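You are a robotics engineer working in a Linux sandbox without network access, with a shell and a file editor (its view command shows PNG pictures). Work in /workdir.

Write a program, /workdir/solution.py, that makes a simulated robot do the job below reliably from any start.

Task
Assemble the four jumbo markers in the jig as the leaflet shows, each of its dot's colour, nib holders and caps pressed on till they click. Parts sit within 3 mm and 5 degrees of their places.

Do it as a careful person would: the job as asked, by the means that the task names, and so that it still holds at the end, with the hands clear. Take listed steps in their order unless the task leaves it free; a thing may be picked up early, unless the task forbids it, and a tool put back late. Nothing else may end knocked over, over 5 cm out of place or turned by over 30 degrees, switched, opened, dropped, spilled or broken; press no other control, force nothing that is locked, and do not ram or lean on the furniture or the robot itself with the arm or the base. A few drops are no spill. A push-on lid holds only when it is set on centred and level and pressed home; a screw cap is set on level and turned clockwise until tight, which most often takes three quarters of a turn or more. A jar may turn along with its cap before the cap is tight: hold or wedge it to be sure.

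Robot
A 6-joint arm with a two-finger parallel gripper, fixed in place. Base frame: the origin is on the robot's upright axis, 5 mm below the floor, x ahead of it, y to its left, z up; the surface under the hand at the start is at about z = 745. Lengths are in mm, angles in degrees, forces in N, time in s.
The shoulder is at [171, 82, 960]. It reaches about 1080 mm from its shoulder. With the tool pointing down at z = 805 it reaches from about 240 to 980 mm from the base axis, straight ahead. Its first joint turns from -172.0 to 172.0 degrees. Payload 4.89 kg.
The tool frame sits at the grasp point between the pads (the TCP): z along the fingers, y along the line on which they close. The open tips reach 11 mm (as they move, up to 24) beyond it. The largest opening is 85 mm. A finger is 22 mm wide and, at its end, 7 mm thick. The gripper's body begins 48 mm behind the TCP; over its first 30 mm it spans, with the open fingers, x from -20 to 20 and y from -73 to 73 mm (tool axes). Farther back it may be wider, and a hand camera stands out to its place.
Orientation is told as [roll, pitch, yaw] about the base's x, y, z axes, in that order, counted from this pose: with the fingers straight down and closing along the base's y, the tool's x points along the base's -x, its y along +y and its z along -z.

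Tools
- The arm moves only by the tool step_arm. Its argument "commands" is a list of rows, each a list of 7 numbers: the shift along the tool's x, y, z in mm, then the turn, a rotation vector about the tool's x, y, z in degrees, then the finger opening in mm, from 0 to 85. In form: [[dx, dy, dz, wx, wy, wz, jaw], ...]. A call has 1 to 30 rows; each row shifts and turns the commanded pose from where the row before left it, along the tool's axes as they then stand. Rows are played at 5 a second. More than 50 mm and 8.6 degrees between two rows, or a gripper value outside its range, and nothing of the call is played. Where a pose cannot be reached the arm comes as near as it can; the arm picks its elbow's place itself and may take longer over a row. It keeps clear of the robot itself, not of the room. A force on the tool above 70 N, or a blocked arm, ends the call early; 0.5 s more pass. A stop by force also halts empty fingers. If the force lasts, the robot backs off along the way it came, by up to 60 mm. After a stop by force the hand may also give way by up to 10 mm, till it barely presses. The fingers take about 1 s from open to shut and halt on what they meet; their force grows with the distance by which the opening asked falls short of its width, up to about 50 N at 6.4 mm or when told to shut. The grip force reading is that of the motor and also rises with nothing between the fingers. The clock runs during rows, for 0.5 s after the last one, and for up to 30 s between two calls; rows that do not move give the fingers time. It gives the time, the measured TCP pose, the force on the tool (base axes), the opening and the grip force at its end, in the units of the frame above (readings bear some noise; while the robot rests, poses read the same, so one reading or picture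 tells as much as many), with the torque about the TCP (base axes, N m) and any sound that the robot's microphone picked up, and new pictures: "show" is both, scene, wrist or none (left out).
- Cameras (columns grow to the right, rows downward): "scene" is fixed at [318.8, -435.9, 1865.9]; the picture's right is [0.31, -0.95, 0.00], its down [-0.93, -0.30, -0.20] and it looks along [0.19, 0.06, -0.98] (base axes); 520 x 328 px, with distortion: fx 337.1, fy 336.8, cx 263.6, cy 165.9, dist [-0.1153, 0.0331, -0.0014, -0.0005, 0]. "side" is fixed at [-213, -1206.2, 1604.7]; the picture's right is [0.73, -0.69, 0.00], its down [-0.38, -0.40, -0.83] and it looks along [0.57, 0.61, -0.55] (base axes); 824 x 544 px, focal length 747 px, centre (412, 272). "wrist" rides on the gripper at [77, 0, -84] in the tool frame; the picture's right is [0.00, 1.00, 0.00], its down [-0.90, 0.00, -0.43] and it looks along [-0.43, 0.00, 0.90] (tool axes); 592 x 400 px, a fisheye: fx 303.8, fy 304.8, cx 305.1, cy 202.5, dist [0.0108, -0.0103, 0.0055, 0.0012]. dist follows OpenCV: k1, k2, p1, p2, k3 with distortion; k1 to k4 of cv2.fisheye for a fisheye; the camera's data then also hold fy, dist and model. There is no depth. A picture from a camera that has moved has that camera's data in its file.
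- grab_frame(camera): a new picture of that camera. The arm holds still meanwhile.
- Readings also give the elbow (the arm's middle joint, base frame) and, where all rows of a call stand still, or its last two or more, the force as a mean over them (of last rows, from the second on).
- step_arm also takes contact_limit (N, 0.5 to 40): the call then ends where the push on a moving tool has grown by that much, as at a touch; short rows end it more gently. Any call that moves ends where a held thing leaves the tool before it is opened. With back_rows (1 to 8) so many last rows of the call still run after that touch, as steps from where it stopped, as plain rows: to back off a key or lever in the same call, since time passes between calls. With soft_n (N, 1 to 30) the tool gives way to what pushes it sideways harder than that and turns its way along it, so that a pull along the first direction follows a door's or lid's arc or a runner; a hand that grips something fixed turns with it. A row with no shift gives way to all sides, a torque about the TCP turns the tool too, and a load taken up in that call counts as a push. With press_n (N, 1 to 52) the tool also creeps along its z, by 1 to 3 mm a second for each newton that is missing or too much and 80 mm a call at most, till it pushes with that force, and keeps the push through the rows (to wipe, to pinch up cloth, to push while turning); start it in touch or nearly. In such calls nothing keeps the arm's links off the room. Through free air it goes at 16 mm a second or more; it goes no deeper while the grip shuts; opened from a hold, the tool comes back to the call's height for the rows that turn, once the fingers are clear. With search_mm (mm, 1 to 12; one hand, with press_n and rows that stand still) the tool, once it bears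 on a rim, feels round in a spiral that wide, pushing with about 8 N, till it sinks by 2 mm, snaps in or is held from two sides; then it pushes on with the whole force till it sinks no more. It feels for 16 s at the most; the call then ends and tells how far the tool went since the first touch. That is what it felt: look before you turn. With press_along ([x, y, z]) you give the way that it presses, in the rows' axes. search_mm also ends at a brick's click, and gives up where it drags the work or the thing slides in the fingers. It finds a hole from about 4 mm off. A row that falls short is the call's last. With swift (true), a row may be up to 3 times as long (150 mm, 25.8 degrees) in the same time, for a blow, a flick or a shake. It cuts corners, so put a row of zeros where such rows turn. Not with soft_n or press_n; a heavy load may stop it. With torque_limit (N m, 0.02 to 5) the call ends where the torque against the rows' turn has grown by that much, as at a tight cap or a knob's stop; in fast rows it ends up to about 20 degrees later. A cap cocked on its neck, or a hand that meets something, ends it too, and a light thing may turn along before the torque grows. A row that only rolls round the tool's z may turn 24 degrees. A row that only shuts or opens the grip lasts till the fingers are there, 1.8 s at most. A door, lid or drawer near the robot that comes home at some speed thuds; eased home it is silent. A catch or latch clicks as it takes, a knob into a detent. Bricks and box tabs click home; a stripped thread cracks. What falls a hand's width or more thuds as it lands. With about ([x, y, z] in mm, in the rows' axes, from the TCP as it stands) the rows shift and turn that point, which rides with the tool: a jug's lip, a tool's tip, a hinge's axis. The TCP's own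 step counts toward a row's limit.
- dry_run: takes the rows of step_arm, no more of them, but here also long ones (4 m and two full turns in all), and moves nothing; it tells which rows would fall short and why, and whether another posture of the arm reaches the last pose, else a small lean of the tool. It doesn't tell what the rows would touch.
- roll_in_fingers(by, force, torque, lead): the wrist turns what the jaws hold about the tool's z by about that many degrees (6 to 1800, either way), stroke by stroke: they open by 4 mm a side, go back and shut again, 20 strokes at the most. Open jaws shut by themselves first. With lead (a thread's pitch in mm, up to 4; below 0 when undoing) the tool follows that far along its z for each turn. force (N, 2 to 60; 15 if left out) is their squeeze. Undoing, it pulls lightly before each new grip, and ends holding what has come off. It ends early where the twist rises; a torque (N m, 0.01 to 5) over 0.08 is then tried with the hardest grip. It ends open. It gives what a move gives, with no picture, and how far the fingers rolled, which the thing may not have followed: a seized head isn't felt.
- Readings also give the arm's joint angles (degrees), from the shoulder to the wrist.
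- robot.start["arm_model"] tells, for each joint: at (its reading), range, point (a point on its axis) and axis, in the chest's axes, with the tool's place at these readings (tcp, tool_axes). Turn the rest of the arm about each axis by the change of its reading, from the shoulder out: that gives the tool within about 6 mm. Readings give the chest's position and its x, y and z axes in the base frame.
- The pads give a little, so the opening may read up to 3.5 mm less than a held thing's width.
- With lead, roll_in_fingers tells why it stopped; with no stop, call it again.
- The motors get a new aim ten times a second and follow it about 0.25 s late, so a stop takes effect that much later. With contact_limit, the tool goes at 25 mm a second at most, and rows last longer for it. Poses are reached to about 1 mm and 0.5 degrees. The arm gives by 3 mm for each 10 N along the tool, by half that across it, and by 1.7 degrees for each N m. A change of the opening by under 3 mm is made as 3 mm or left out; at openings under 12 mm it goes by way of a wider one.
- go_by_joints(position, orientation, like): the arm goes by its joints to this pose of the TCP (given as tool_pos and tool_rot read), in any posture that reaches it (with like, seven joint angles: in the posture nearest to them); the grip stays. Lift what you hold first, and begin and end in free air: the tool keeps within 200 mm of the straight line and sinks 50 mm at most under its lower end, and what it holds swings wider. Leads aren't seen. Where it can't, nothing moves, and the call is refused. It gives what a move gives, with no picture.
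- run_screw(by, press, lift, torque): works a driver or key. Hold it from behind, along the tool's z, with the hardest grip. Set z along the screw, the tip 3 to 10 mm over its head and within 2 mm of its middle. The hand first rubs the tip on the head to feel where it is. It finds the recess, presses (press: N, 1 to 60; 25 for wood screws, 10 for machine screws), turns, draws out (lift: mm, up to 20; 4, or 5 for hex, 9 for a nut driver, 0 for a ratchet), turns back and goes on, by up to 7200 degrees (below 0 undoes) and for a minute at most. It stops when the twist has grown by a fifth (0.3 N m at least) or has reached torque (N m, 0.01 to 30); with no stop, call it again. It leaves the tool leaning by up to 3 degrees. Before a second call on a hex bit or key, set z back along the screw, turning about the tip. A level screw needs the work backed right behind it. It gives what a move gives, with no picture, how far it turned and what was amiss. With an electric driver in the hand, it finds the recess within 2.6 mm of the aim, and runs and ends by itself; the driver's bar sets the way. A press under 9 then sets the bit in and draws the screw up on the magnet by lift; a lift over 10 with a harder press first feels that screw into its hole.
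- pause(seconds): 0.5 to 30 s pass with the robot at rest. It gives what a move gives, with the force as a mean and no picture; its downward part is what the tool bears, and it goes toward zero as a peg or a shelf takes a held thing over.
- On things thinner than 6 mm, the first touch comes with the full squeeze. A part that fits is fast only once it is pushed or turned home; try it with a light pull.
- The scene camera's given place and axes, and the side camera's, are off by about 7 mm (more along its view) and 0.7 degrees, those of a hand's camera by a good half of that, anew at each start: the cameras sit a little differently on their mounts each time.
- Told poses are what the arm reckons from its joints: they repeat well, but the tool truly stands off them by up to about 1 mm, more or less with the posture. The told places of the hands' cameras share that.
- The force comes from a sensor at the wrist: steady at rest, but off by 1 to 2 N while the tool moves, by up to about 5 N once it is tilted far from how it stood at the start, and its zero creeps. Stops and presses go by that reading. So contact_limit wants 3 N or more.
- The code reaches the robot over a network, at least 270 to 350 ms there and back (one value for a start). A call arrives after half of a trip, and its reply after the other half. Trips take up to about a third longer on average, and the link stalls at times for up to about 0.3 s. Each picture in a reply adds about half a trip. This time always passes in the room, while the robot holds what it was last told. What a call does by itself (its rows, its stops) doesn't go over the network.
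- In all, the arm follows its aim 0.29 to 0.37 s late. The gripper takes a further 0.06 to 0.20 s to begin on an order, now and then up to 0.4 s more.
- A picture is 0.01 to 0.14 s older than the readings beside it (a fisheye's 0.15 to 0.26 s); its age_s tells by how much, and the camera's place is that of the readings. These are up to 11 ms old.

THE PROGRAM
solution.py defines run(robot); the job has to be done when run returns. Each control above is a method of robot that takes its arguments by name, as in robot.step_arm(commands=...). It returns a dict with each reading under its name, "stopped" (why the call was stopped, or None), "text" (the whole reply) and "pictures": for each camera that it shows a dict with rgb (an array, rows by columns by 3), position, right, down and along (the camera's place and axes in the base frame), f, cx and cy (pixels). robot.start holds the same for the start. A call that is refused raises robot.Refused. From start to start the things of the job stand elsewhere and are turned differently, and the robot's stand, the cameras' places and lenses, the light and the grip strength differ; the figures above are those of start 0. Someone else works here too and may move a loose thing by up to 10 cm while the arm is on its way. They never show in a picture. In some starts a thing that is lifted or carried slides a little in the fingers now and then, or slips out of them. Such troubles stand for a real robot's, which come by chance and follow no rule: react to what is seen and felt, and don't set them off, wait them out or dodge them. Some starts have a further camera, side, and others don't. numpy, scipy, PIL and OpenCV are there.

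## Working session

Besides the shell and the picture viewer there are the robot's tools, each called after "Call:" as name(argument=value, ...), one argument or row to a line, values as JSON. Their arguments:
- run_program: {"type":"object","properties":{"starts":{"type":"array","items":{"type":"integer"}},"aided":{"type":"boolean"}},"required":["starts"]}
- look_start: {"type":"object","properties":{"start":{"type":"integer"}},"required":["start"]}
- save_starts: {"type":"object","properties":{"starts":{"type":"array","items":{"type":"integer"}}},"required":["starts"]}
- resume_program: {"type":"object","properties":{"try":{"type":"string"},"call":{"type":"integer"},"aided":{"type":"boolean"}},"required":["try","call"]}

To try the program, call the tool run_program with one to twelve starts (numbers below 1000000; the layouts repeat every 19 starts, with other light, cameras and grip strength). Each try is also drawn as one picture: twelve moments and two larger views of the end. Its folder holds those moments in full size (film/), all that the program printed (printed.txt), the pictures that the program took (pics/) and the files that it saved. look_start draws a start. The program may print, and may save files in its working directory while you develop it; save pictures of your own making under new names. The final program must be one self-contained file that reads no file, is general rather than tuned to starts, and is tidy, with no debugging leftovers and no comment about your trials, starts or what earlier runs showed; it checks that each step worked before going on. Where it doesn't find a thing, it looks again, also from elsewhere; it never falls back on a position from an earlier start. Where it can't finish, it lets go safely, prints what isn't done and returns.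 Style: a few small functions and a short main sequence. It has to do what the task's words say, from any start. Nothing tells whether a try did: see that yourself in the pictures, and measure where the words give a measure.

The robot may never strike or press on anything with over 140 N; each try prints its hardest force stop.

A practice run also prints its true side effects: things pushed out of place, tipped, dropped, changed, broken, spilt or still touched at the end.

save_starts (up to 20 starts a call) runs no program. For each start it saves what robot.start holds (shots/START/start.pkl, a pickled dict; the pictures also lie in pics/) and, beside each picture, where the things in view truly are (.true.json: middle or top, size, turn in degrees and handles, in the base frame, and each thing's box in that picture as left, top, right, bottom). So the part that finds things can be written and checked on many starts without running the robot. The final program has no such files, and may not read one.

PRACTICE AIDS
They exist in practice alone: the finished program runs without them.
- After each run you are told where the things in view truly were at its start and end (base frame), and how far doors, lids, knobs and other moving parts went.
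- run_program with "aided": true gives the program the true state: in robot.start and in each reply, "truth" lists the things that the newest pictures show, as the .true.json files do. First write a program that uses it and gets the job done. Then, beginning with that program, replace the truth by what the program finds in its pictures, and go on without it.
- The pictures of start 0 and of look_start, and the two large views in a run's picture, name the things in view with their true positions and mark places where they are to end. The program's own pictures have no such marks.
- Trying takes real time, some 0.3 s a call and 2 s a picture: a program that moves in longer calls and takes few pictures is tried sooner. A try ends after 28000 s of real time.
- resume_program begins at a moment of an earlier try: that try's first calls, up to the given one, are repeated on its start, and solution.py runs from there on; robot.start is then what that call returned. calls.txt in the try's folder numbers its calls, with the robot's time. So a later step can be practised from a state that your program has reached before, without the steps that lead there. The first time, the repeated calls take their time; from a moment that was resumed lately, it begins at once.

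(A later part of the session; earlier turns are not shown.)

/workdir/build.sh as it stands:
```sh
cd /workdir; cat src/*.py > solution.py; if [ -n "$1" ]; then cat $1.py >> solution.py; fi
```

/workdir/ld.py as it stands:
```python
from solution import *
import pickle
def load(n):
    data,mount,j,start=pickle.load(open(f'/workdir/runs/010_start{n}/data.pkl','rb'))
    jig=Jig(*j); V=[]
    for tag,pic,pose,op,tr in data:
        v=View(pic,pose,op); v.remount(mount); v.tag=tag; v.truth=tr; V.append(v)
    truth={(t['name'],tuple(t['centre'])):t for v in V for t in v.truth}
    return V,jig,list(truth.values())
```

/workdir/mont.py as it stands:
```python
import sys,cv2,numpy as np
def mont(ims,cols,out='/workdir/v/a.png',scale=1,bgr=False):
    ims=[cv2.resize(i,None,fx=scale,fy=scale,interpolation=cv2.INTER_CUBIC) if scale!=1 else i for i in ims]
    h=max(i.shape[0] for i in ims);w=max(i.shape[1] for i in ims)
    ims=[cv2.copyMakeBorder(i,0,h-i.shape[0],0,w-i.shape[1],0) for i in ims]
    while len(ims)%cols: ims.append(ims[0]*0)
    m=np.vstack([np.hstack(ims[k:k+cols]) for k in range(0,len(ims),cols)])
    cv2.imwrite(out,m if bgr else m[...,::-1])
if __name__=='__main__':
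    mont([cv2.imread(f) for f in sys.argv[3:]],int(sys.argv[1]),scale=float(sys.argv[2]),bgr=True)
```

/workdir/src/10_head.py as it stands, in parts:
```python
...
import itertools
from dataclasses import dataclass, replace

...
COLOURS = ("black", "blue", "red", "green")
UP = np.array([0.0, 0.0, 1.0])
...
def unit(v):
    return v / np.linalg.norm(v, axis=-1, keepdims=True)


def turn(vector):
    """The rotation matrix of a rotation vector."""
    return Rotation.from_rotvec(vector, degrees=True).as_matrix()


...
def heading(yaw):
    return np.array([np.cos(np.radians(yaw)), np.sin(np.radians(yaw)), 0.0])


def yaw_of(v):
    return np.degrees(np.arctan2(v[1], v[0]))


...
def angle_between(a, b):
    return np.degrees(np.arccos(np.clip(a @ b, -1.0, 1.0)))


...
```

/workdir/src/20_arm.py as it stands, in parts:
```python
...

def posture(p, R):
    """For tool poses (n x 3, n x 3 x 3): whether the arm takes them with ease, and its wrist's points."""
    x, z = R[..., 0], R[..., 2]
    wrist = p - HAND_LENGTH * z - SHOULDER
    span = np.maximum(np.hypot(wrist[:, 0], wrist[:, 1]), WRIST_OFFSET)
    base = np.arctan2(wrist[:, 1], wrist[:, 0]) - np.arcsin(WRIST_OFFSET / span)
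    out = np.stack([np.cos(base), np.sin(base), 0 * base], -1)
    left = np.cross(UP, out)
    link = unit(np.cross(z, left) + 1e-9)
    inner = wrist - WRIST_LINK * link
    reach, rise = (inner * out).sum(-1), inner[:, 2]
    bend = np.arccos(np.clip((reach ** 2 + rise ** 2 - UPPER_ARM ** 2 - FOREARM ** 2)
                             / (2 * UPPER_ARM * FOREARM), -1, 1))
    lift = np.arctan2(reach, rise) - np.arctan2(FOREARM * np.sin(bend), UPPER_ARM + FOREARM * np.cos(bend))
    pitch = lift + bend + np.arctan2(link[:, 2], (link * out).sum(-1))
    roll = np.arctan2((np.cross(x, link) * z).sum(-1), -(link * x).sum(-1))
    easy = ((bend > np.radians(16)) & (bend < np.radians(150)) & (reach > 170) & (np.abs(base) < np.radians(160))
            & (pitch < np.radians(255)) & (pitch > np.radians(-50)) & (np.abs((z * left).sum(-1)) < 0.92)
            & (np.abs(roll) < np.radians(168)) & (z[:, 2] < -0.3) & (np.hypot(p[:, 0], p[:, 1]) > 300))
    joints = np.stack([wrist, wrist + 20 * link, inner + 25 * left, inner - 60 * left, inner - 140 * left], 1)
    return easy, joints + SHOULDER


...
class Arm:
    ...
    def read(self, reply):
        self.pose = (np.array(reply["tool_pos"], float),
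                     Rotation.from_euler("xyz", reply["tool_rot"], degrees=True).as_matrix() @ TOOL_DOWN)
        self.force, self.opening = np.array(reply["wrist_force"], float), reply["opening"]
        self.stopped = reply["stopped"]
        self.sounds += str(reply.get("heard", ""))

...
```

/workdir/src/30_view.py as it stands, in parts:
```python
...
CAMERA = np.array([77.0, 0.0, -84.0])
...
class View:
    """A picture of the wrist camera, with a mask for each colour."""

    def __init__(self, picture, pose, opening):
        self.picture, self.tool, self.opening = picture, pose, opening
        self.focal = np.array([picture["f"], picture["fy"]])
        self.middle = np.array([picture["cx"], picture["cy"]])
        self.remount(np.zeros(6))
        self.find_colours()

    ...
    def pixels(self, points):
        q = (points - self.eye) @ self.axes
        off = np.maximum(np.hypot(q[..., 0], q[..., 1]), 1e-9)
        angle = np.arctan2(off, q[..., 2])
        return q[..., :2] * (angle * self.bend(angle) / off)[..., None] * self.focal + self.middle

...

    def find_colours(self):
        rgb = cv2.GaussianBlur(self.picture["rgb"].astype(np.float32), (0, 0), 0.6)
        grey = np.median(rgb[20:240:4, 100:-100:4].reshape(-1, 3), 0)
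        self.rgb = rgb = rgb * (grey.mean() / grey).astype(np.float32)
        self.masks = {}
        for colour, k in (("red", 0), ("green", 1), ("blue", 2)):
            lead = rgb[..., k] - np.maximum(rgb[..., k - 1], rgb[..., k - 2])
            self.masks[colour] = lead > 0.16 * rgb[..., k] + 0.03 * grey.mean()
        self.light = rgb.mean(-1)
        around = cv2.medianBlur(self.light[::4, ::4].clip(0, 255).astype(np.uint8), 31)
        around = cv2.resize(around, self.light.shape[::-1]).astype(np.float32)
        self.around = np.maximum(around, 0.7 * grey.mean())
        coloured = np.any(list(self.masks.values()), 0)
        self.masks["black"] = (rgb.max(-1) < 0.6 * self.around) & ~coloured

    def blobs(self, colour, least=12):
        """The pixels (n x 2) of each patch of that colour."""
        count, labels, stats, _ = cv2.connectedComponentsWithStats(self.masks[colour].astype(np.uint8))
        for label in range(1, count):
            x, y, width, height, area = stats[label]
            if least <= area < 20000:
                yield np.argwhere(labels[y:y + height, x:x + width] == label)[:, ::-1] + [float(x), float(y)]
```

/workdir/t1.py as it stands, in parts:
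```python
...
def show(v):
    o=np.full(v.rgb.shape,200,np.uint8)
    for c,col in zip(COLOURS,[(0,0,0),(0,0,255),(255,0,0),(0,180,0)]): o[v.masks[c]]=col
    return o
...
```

View /workdir/v/a.png

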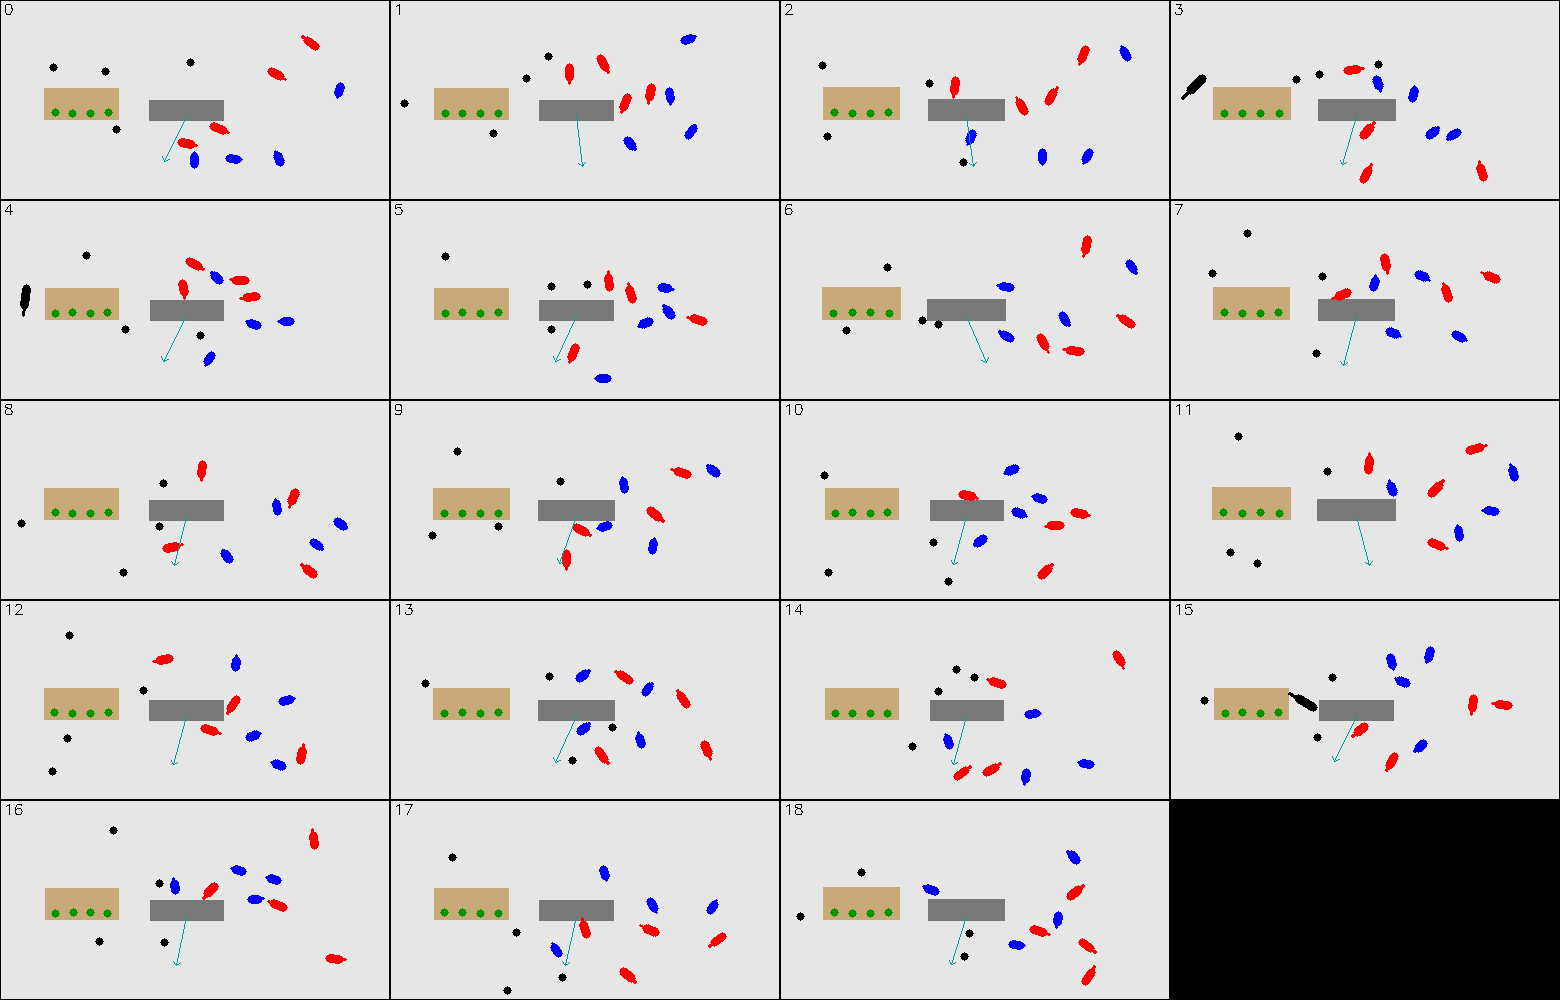

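```bash
cd /workdir
cat > o4.py <<'E'
from ld import *
from mont import mont
ims=[]
for n in (19,11,15,33):
    V,jig,T=load(n); row=[]
    for t in T:
        if t['name'][0]!='j': continue
        c=np.array(t['centre']); a=heading(t['yaw']); L=[]
        for v in V:
            px=v.pixels(c); d=c-v.eye
            if 50<px[0]<545 and 30<px[1]<235: L.append((unit(d)@a*min(1,300/np.linalg.norm(d)),v,px,np.linalg.norm(d)))
        L.sort(key=lambda l:l[0])
        for _,v,px,d in (L[0],L[-1]):
            w=int(304*64/d); row.append(cv2.resize(cv2.getRectSubPix(v.picture['rgb'],(w,w),tuple(px)),(170,170),interpolation=cv2.INTER_CUBIC))
    ims+=row
mont([np.clip(i*1.4,0,255).astype(np.uint8) for i in ims],8)
E
python o4.py
```

```text
(no output)
```

View /workdir/v/a.png

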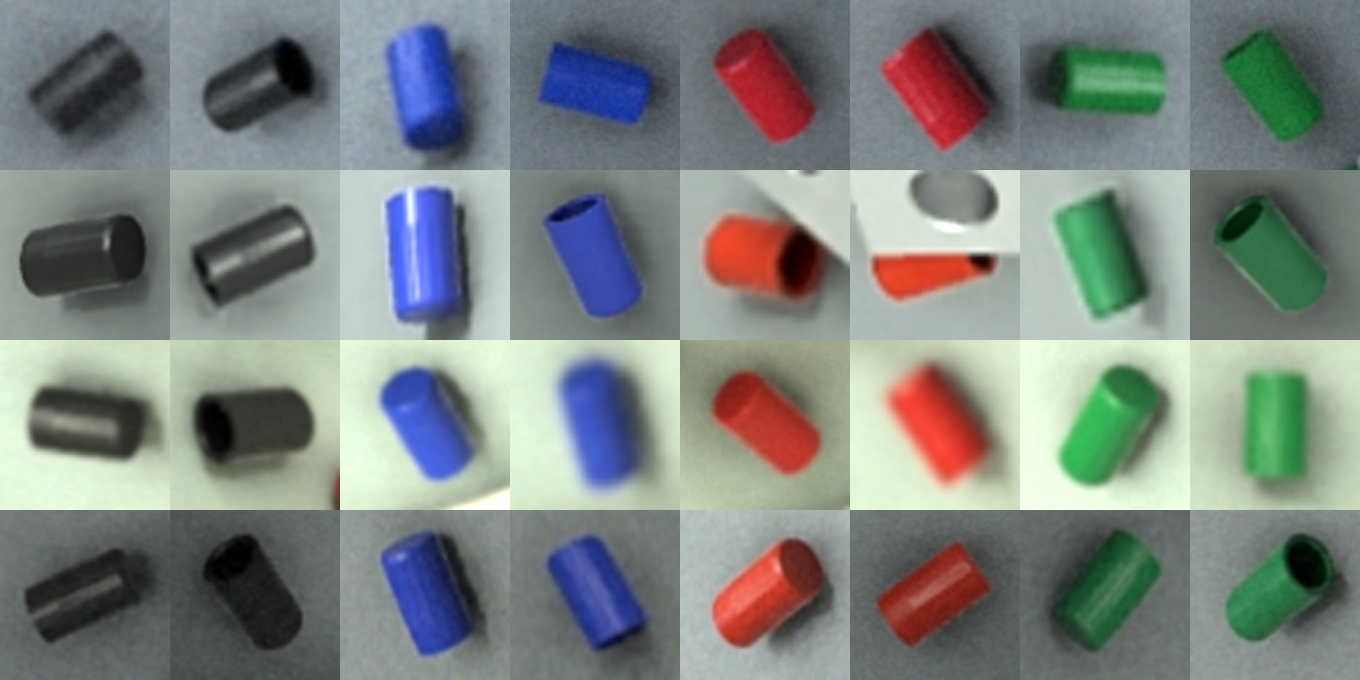

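```bash
cd /workdir && python - <<'E'
import re
s=open('src/30_view.py').read()
a=s.index('    def find_colours'); b=s.index('    def blobs')
s=s[:a]+'''    def find_colours(self):
        """Makes a map from 0 to 1 for each colour and for white, whatever the light and its cast."""
        rgb = cv2.GaussianBlur(self.picture["rgb"].astype(np.float32), (0, 0), 0.6)
        grey = np.median(rgb[20:240:4, 100:-100:4].reshape(-1, 3), 0)
        rgb = rgb / np.maximum(grey, 1).astype(np.float32)
        maps = {}
        for colour, k in (("red", 0), ("green", 1), ("blue", 2)):
            lead = rgb[..., k] - np.maximum(rgb[..., k - 1], rgb[..., k - 2])
            maps[colour] = lead / (0.32 * rgb[..., k] + 0.06)
        plain = 1 - np.clip(2 * np.max(list(maps.values()), 0) - 0.4, 0, 1)
        self.light = rgb.mean(-1)
        around = cv2.medianBlur((100 * self.light[::4, ::4]).clip(70, 255).astype(np.uint8), 31)
        around = cv2.resize(around, self.light.shape[::-1]) / np.float32(100)
        maps["black"] = plain * np.clip((0.85 - rgb.max(-1) / around) / 0.5, 0, 1)
        maps["white"] = np.clip((rgb.min(-1) / around - 0.8) / 0.6, 0, 1)
        self.maps = {name: values.clip(0, 1) for name, values in maps.items()}
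        self.maps["light"] = self.light

    def sample(self, name, points):
        """That map's values where the points (m x n x 3) show."""
        return cv2.remap(self.maps[name], self.pixels(points).astype(np.float32), None, cv2.INTER_LINEAR)

    def shows(self, points):
        """Which points are in the picture and not behind the hand."""
        pixels = self.pixels(points)
        shown = ((pixels > 2) & (pixels < np.array(self.light.shape[::-1]) - 3)).all(-1)
        shown &= np.linalg.norm(pixels - self.middle, axis=-1) < 1.07 * self.focal[0]
        ray = (points - self.tool[0]) @ self.tool[1] - CAMERA
        for x in (PAD_HALF_WIDTH + 2, -PAD_HALF_WIDTH):
            share = (x - CAMERA[0]) / np.minimum(ray[..., 0], -1e-6)
            y, z = share * ray[..., 1], CAMERA[2] + share * ray[..., 2]
            shown &= (share > 1) | (z > tip_at(self.opening) + 3) | ((np.abs(y) < self.opening / 2 - 3) & (z > -28))
        return shown

'''+s[b:]
s=s.replace('self.masks[colour].astype(np.uint8))','(self.maps[colour] > 0.5).astype(np.uint8))').replace('with a mask for each colour','with a map for each colour')
open('src/30_view.py','w').write(s)
s=open('src/20_arm.py').read()
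s=s.replace('''242.0


def posture''','''242.0
PAD_HALF_WIDTH, PAD_LENGTH = 11.0, 37.0


def tip_at(opening):
    """How far the fingertips reach beyond the TCP."""
    return float(np.interp(opening, [25, 40, 50, 70, 85], [24, 22.7, 21, 16.5, 11]))


def posture''')
open('src/20_arm.py','w').write(s)
E
cat > src/50_parts.py <<'E'


# ---------------------------------------------------------------- the parts and how they look

@dataclass(frozen=True, eq=False)
class Kind:
    """A kind of part. Places along it count from its foot, the end that is down in the finished marker."""
    name: str
    length: float
    radius: float
    seat: float             # height of its foot over the table in the finished marker
    body: tuple             # from where to where it is coloured
    white: tuple = ()       # white stretches: from, to, radius
    trim: tuple = ()        # further coloured stretches

    def scaled(self, scale):
        return Kind(self.name, *(scale * np.array(v, float) for v in astuple(self)[1:]))

    @property
    def heart(self):
        return np.mean(self.body)


KINDS = (Kind("barrel", 84, 12.0, 5.9, (4, 69), white=((69, 74, 12), (74, 84, 10))),
         Kind("ink core", 90, 7.0, 9.4, (0, 90)),
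         Kind("nib holder", 50, 11.6, 79.8, (0, 23.4), white=((24, 33, 8.6),), trim=((42, 50, 3),)),
         Kind("cap", 37, 11.0, 102.7, (0, 37)))


@dataclass(eq=False)
class Part:
    kind: Kind
    colour: str
    foot: np.ndarray
    axis: np.ndarray
    match: float = 0.0      # how well it fitted the pictures, up to 1

    def at(self, along):
        return self.foot + np.multiply.outer(along, self.axis)

    @property
    def heart(self):
        return self.at(self.kind.heart)

    @property
    def upright(self):
        return abs(self.axis[2]) > 0.95

    def __str__(self):
        return f"{self.colour} {self.kind.name}"


def edge_contrast(view, paint, stretch, feet, axes, blur, count, sleeve=False):
    """For each pose of a cylinder: how much more of the paint lies just inside its outline than just outside.

    Of a sleeve the ends are hidden, so that only the near halves of its rims show.
    """
    start, end, radius = stretch
    sight = feet + (start + end) / 2 * axes - view.eye
    margin = (1.6 * np.linalg.norm(sight[0]) / view.focal[0]) + blur
    side = unit(np.cross(axes, sight) + 1e-6)[:, None]
    near = np.cross(axes, side[:, 0])[:, None]
    along = np.linspace(start, end, 2 * count + 1)[1::2, None]
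    line = feet[:, None] + along * axes[:, None]
    points, normals = [line + radius * side, line - radius * side], [side + 0 * line, 0 * line - side]
    angles = np.linspace(0, np.pi, count + 2)[1:-1, None]
    for place, way in ((start, -1), (end, 1))[paint == "white" or radius < 4:]:
        rim = (feet + place * axes)[:, None]
        sight = unit(rim - view.eye)
        slant = (sight * axes[:, None]).sum(-1, keepdims=True)
        half = 1 if sleeve else np.sign(way * slant)
        points.append(rim + radius * (np.cos(angles) * side + half * np.sin(angles) * near))
        normals.append(unit(np.cos(angles) * half * way * slant * side
                            + way * np.sin(angles) * unit(axes[:, None] - slant * sight + 1e-6)))
    points, normals = np.concatenate(points, 1), np.concatenate(normals, 1)
    inside = view.sample(paint, points - min(margin, 0.7 * radius) * normals)
    return (inside - view.sample(paint, points + margin * normals)).mean(1)


def likeness(kind, colour, views, feet, axes, blur=0.0):
    """For each pose: how well a part standing so would explain the pictures, up to 1."""
    total = 0
    for view in views:
        body = edge_contrast(view, colour, (*kind.body, kind.radius), feet, axes, blur, 6, kind.name == "barrel")
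        rest = [edge_contrast(view, paint, stretch, feet, axes, blur / 2, 3)
                for paint, stretches in (("white", kind.white), (colour, kind.trim)) for stretch in stretches]
        total += 0.7 * body + 0.45 * np.mean(rest, 0) if rest else body
    return total / len(views)


def climb(score, start, spread, rounds):
    """A random search for the highest score, with a spread that narrows from round to round."""
    random, best = np.random.default_rng(0), np.array([start], float)
    for k in range(rounds):
        tries = best[random.integers(len(best), size=100)] + random.normal(size=(100, len(start))) * spread * 0.62 ** k
        tries[:len(best)] = best
        scores = score(tries, 0.4 * spread[0] * 0.62 ** k if k < rounds - 1 else 0)
        best = tries[np.argsort(-scores)[:8]]
    return best[0], scores.max()


def fit_part(guess, views, floor, spread, rounds=9):
    """The best pose near `guess`; `spread` is that of the place, the height over `floor`, the yaw and the tilt."""
    kind = guess.kind

    def sag(rise):
        return np.where(rise > 0, kind.heart, kind.heart - kind.length) * rise + kind.radius * np.sqrt(1 - rise ** 2)

    def poses(x):
        yaw, tilt = np.radians(x[:, 3:].T)
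        axes = np.stack([np.cos(yaw) * np.cos(tilt), np.sin(yaw) * np.cos(tilt), np.sin(tilt)], -1)
        return np.c_[x[:, :2], floor + np.abs(x[:, 2]) + sag(axes[:, 2])] - kind.heart * axes, axes

    rise = np.clip(guess.axis[2], -1, 1)
    start = [*guess.heart[:2], max(guess.heart[2] - sag(rise) - floor, 0), yaw_of(guess.axis), np.degrees(np.arcsin(rise))]
    x, match = climb(lambda x, blur: likeness(kind, guess.colour, views, *poses(x), blur),
                     start, np.array([spread[0], *spread], float), rounds)
    feet, axes = poses(x[None])
    return Part(kind, guess.colour, feet[0], axes[0], match)


def hollowness(part, views, way):
    """How dark that end of a cap is beside its wall (0 to 1), or None if no picture shows the end."""
    centre, out = part.at(part.kind.length * (way > 0)), way * part.axis
    views = [view for view in views if unit(view.eye - centre) @ out > 0.42]
    if not views:
        return None
    view = max(views, key=lambda view: (view.eye - centre) @ out / np.sum((view.eye - centre) ** 2))
    side = unit(np.cross(part.axis, view.eye - centre))
    near = np.cross(side, part.axis)
    steps = np.linspace(-1, 1, 5)[:, None]
    face = centre + 0.35 * part.kind.radius * (steps * side + steps[:, None] * near)
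    wall = part.heart + part.kind.radius * (np.cos(steps) * near + np.sin(steps) * side + steps[:, None] * part.axis)
    return 1 - np.median(view.sample("light", face)) / max(np.median(view.sample("light", wall)), 0.01)
E
sed -i 's/from dataclasses import dataclass, replace/from dataclasses import astuple, dataclass, replace/' src/10_head.py
./build.sh; cat > e1.py <<'E'
from ld import *
import time,sys
def parts_of(V,jig,T):
    K={k.name[0]:k.scaled(jig.scale) for k in KINDS}; K['m']=K['b']; K['j']=K['c']; out=[]
    for t in T:
        k=K[t['name'][0]]; a=turn(t['yaw']*UP)@turn([0,t['tilt'],0])@UP; foot=np.array(t['centre'])-k.length/2*a
        p=Part(k,'',foot,a); S=[v for v in V if v.shows(p.heart)]
        p.colour=max(COLOURS,key=lambda c:np.mean([v.sample(c,p.heart[None,None]) for v in S])); out.append(p)
    return out
if __name__=='__main__':
  for n in map(int,sys.argv[1:]):
    V,jig,T=load(n)
    for p in parts_of(V,jig,T):
        S=sorted([v for v in V if v.tag!='near' and v.shows(p.at(np.array([0,p.kind.length]))).all()],key=lambda v:np.linalg.norm(v.eye-p.heart))[:5]
        N=sorted([v for v in V if v.tag=='near' and v.shows(p.at(np.array([0,p.kind.length]))).all()],key=lambda v:np.linalg.norm(v.eye-p.heart))[:1]
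        o='%d %-17s'%(n,p)
        g=Part(p.kind,p.colour,p.foot+[3,-3,-2],UP if p.upright else heading(yaw_of(p.axis)))
        g.foot[2]=jig.table
        for vs in (S,N):
            t0=time.time()
            f=fit_part(g,vs,jig.table+5*(p.kind.name[0]=='i'),(6,0,0,0) if p.upright else (6,0,180,0))
            m=p.kind.length/2
            o+=' | %d m %.2f e %s a %4.0f'%(len(vs),f.match,np.array2string((f.at(m)-p.at(m))[:2],precision=1,floatmode='fixed',sign=' '),angle_between(f.axis,p.axis))
        if p.kind.name=='cap': o+=' hollow %s'%[None if h is None else round(float(h),2) for h in (hollowness(p,V,-1),hollowness(p,V,1))]
        print(o)
    print(time.time()-t0)
E
python e1.py 19 11 15 33
```

```text
Traceback (most recent call last):
  File "/workdir/e1.py", line 21, in <module>
    f=fit_part(g,vs,jig.table+5*(p.kind.name[0]=='i'),(6,0,0,0) if p.upright else (6,0,180,0))
  File "/workdir/solution.py", line 460, in fit_part
    x, match = climb(lambda x, blur: likeness(kind, guess.colour, views, *poses(x), blur),
               ~~~~~^^^^^^^^^^^^^^^^^^^^^^^^^^^^^^^^^^^^^^^^^^^^^^^^^^^^^^^^^^^^^^^^^^^^^^
  File "/workdir/solution.py", line 441, in climb
    scores = score(tries, 0.4 * spread[0] * 0.62 ** k if k < rounds - 1 else 0)
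  File "/workdir/solution.py", line 460, in <lambda>
    x, match = climb(lambda x, blur: likeness(kind, guess.colour, views, *poses(x), blur),
                                     ~~~~~~~~^^^^^^^^^^^^^^^^^^^^^^^^^^^^^^^^^^^^^^^^^^^^
  File "/workdir/solution.py", line 428, in likeness
    body = edge_contrast(view, colour, (*kind.body, kind.radius), feet, axes, blur, 6, kind.name == "barrel")
  File "/workdir/solution.py", line 411, in edge_contrast
    for place, way in ((start, -1), (end, 1))[paint == "white" or radius < 4:]:
                      ~~~~~~~~~~~~~~~~~~~~~~~^^^^^^^^^^^^^^^^^^^^^^^^^^^^^^^^^
TypeError: slice indices must be integers or None or have an __index__ method
```

```bash
cd /workdir && sed -i 's/\[paint == "white" or radius < 4:\]/[int(start > 10):]/' src/50_parts.py && ./build.sh && python e1.py 19 11 15 33
```

```text
19 black barrel      | 5 m 0.31 e [-0.8 -0.2] a    0 | 1 m 0.25 e [ 1.5 -1.5] a    0
19 black ink core    | 5 m 0.42 e [-1.2 -0.6] a    0 | 1 m 0.39 e [ 0.0 -0.6] a    0
19 blue barrel       | 5 m 0.53 e [-1.8  1.1] a    0 | 1 m 0.61 e [ 0.7  0.1] a    0
19 blue ink core     | 5 m 0.64 e [-1.8 -0.3] a    0 | 1 m 0.64 e [-0.3 -0.4] a    0
19 red barrel        | 5 m 0.41 e [ 0.4 -0.2] a    0 | 1 m 0.50 e [ 0.6 -1.4] a    0
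19 red ink core      | 5 m 0.50 e [-0.8  0.7] a    0 | 1 m 0.58 e [ 0.7 -0.0] a    0
19 green barrel      | 5 m 0.36 e [-1.1  0.4] a    0 | 1 m 0.36 e [-0.5 -0.5] a    0
19 green ink core    | 5 m 0.53 e [-1.6 -0.3] a    0 | 1 m 0.52 e [-1.1 -0.6] a    0
19 black nib holder  | 5 m 0.58 e [-1.1  0.5] a    1 | 1 m 0.60 e [-0.8 -1.5] a    0
19 black cap         | 5 m 0.64 e [ 1.5 -0.2] a    2 | 1 m 0.66 e [ 0.3  0.0] a    0 hollow [0.96, 1.0]
19 blue nib holder   | 5 m 0.72 e [ 0.7  0.2] a    1 | 1 m 0.76 e [ 0.6  0.7] a    1
19 blue cap          | 5 m 0.72 e [ 0.7 -0.7] a  179 | 1 m 0.65 e [-0.2 -0.0] a    0 hollow [None, 1.0]
19 red nib holder    | 5 m 0.69 e [-0.2  1.2] a    0 | 1 m 0.70 e [-0.6  0.5] a    2
19 red cap           | 5 m 0.62 e [ 1.6 -0.4] a    2 | 1 m 0.51 e [ 0.7 -1.8] a    2 hollow [None, 0.19]
19 green nib holder  | 5 m 0.65 e [-0.5  0.6] a    1 | 1 m 0.74 e [-0.0  0.7] a    0
19 green cap         | 5 m 0.69 e [-0.8 -1.4] a  179 | 1 m 0.73 e [-0.2 -1.6] a  179 hollow [None, 1.0]
0.008837223052978516
11 black barrel      | 5 m 0.34 e [ 1.1 -0.7] a    0 | 1 m 0.38 e [ 1.1 -1.2] a    0
11 black ink core    | 5 m 0.45 e [-0.2 -0.9] a    0 | 1 m 0.40 e [-0.5 -0.1] a    0
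11 blue barrel       | 3 m 0.68 e [ 0.5 -0.9] a    0 | 1 m 0.53 e [ 1.0  0.2] a    0
11 blue ink core     | 5 m 0.64 e [ 0.0 -0.1] a    0 | 1 m 0.60 e [-0.1 -1.6] a    0
11 red barrel        | 5 m 0.50 e [-0.2  1.1] a    0 | 1 m 0.56 e [ 0.4  0.0] a    0
11 red ink core      | 5 m 0.55 e [-0.5  0.7] a    0 | 1 m 0.59 e [ 1.1 -0.5] a    0
11 green barrel      | 5 m 0.36 e [-0.1  0.9] a    0 | 1 m 0.26 e [-0.9 -0.6] a    0
11 green ink core    | 5 m 0.53 e [-0.9  0.2] a    0 | 1 m 0.51 e [-0.2 -0.1] a    0
11 black nib holder  | 5 m 0.70 e [-0.7 -0.4] a    1 | 1 m 0.58 e [-0.5  0.1] a    0
11 black cap         | 5 m 0.78 e [-0.9 -0.7] a    0 | 1 m 0.75 e [-0.4 -0.5] a  179 hollow [None, 1.0]
11 blue nib holder   | 5 m 0.75 e [-0.3  0.8] a    1 | 1 m 0.86 e [-0.2  0.1] a    0
11 blue cap          | 5 m 0.73 e [-0.3 -0.7] a  180 | 1 m 0.73 e [-0.0 -0.4] a    0 hollow [None, 1.0]
11 red nib holder    | 5 m 0.76 e [-0.1 -0.3] a    0 | 1 m 0.75 e [ 1.1  0.3] a    0
11 red cap           | 5 m 0.72 e [ 0.4 -1.6] a   93 | 1 m 0.69 e [ 0.4 -1.3] a   92 hollow [-0.47, None]
11 green nib holder  | 5 m 0.64 e [-0.5 -0.5] a    1 | 1 m 0.70 e [ 0.1 -0.5] a    1
11 green cap         | 5 m 0.65 e [-0.6 -1.4] a    0 | 1 m 0.54 e [-0.6 -1.1] a    0 hollow [0.79, None]
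0.007695674896240234
15 black barrel      | 5 m 0.24 e [-0.1  0.2] a    0 | 1 m 0.21 e [-0.1 -0.0] a    0
15 black ink core    | 5 m 0.48 e [-1.1 -0.3] a    0 | 1 m 0.36 e [-1.5  0.7] a    0
15 blue barrel       | 5 m 0.31 e [  5.7  10.6] a   48 | 1 m 0.41 e [ 3.5 -1.3] a  136
15 blue ink core     | 5 m 0.67 e [-0.6 -0.3] a    0 | 1 m 0.62 e [-0.6 -0.5] a    0
15 red barrel        | 5 m 0.47 e [ 0.0  0.7] a    0 | 1 m 0.34 e [-0.3  1.5] a    0
15 red ink core      | 5 m 0.55 e [-0.5  0.4] a    0 | 1 m 0.52 e [ 0.0 -0.5] a    0
15 green barrel      | 4 m 0.24 e [-1.3 -0.2] a    0 | 1 m 0.28 e [-0.3 -0.4] a    0
15 green ink core    | 5 m 0.50 e [-0.8 -0.4] a    0 | 1 m 0.49 e [-0.5  0.1] a    0
15 black nib holder  | 5 m 0.51 e [ 1.7  0.3] a    0 | 1 m 0.60 e [ 0.4  0.7] a    0
15 black cap         | 5 m 0.69 e [-0.7  1.2] a  180 | 1 m 0.41 e [ 7.9 -3.4] a    1 hollow [1.0, 0.35]
15 blue nib holder   | 5 m 0.69 e [ 1.5  0.8] a    0 | 1 m 0.64 e [ 1.1  0.7] a    0
15 blue cap          | 5 m 0.75 e [ 1.0  0.5] a    1 | 1 m 0.65 e [ 0.8  0.3] a    0 hollow [None, 0.25]
15 red nib holder    | 5 m 0.67 e [-0.4 -0.7] a    1 | 1 m 0.60 e [-0.0 -0.5] a    2
15 red cap           | 5 m 0.69 e [ 0.2  1.1] a    1 | 1 m 0.54 e [ 0.1  1.0] a  180 hollow [None, 0.32]
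15 green nib holder  | 5 m 0.47 e [ 0.8 -0.8] a    1 | 1 m 0.48 e [ 0.8 -1.2] a    1
15 green cap         | 5 m 0.60 e [ 0.4  0.3] a    0 | 1 m 0.58 e [ 0.4 -0.3] a    0 hollow [1.0, 0.32]
0.007705211639404297
33 black barrel      | 5 m 0.36 e [ 0.7  0.6] a    0 | 1 m 0.44 e [ 0.1 -0.7] a    0Traceback (most recent call last):
  File "/workdir/e1.py", line 21, in <module>
    f=fit_part(g,vs,jig.table+5*(p.kind.name[0]=='i'),(6,0,0,0) if p.upright else (6,0,180,0))
  File "/workdir/solution.py", line 460, in fit_part
    x, match = climb(lambda x, blur: likeness(kind, guess.colour, views, *poses(x), blur),
               ~~~~~^^^^^^^^^^^^^^^^^^^^^^^^^^^^^^^^^^^^^^^^^^^^^^^^^^^^^^^^^^^^^^^^^^^^^^
                     start, np.array([spread[0], *spread], float), rounds)
                     ^^^^^^^^^^^^^^^^^^^^^^^^^^^^^^^^^^^^^^^^^^^^^^^^^^^^^
  File "/workdir/solution.py", line 441, in climb
    scores = score(tries, 0.4 * spread[0] * 0.62 ** k if k < rounds - 1 else 0)
  File "/workdir/solution.py", line 460, in <lambda>
    x, match = climb(lambda x, blur: likeness(kind, guess.colour, views, *poses(x), blur),
                                     ~~~~~~~~^^^^^^^^^^^^^^^^^^^^^^^^^^^^^^^^^^^^^^^^^^^^
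  File "/workdir/solution.py", line 432, in likeness
    return total / len(views)
           ~~~~~~^~~~~~~~~~~~
ZeroDivisionError: division by zero
```

```bash
cd /workdir && cat > o5.py <<'E'
from e1 import *
from mont import mont
def crop(v,c,size,im,out=170):
    px=v.pixels(c); w=int(304*size/np.linalg.norm(c-v.eye)); 
    return cv2.resize(cv2.getRectSubPix(im,(w,w),tuple(px)),(out,out),interpolation=cv2.INTER_CUBIC)
if __name__=='__main__':
  ims=[]
  for n in (19,11,15,33):
    V,jig,T=load(n)
    for p in parts_of(V,jig,T):
        if p.kind.name!='barrel' or p.colour not in('black','green'): continue
        N=sorted([v for v in V if v.shows(p.at(np.array([0,p.kind.length]))).all()],key=lambda v:np.linalg.norm(v.eye-p.heart))
        for v in (N[0],min(N[:6],key=lambda v:unit(v.eye-p.heart)[2])):
            ims.append(crop(v,p.at(50),110,v.picture['rgb']))
            ims.append(crop(v,p.at(50),110,(np.dstack([v.maps[p.colour],v.maps['white'],v.maps['white']])*255).astype(np.uint8)))
  mont(ims,8)
E
python o5.py
```

```text
(no output)
```

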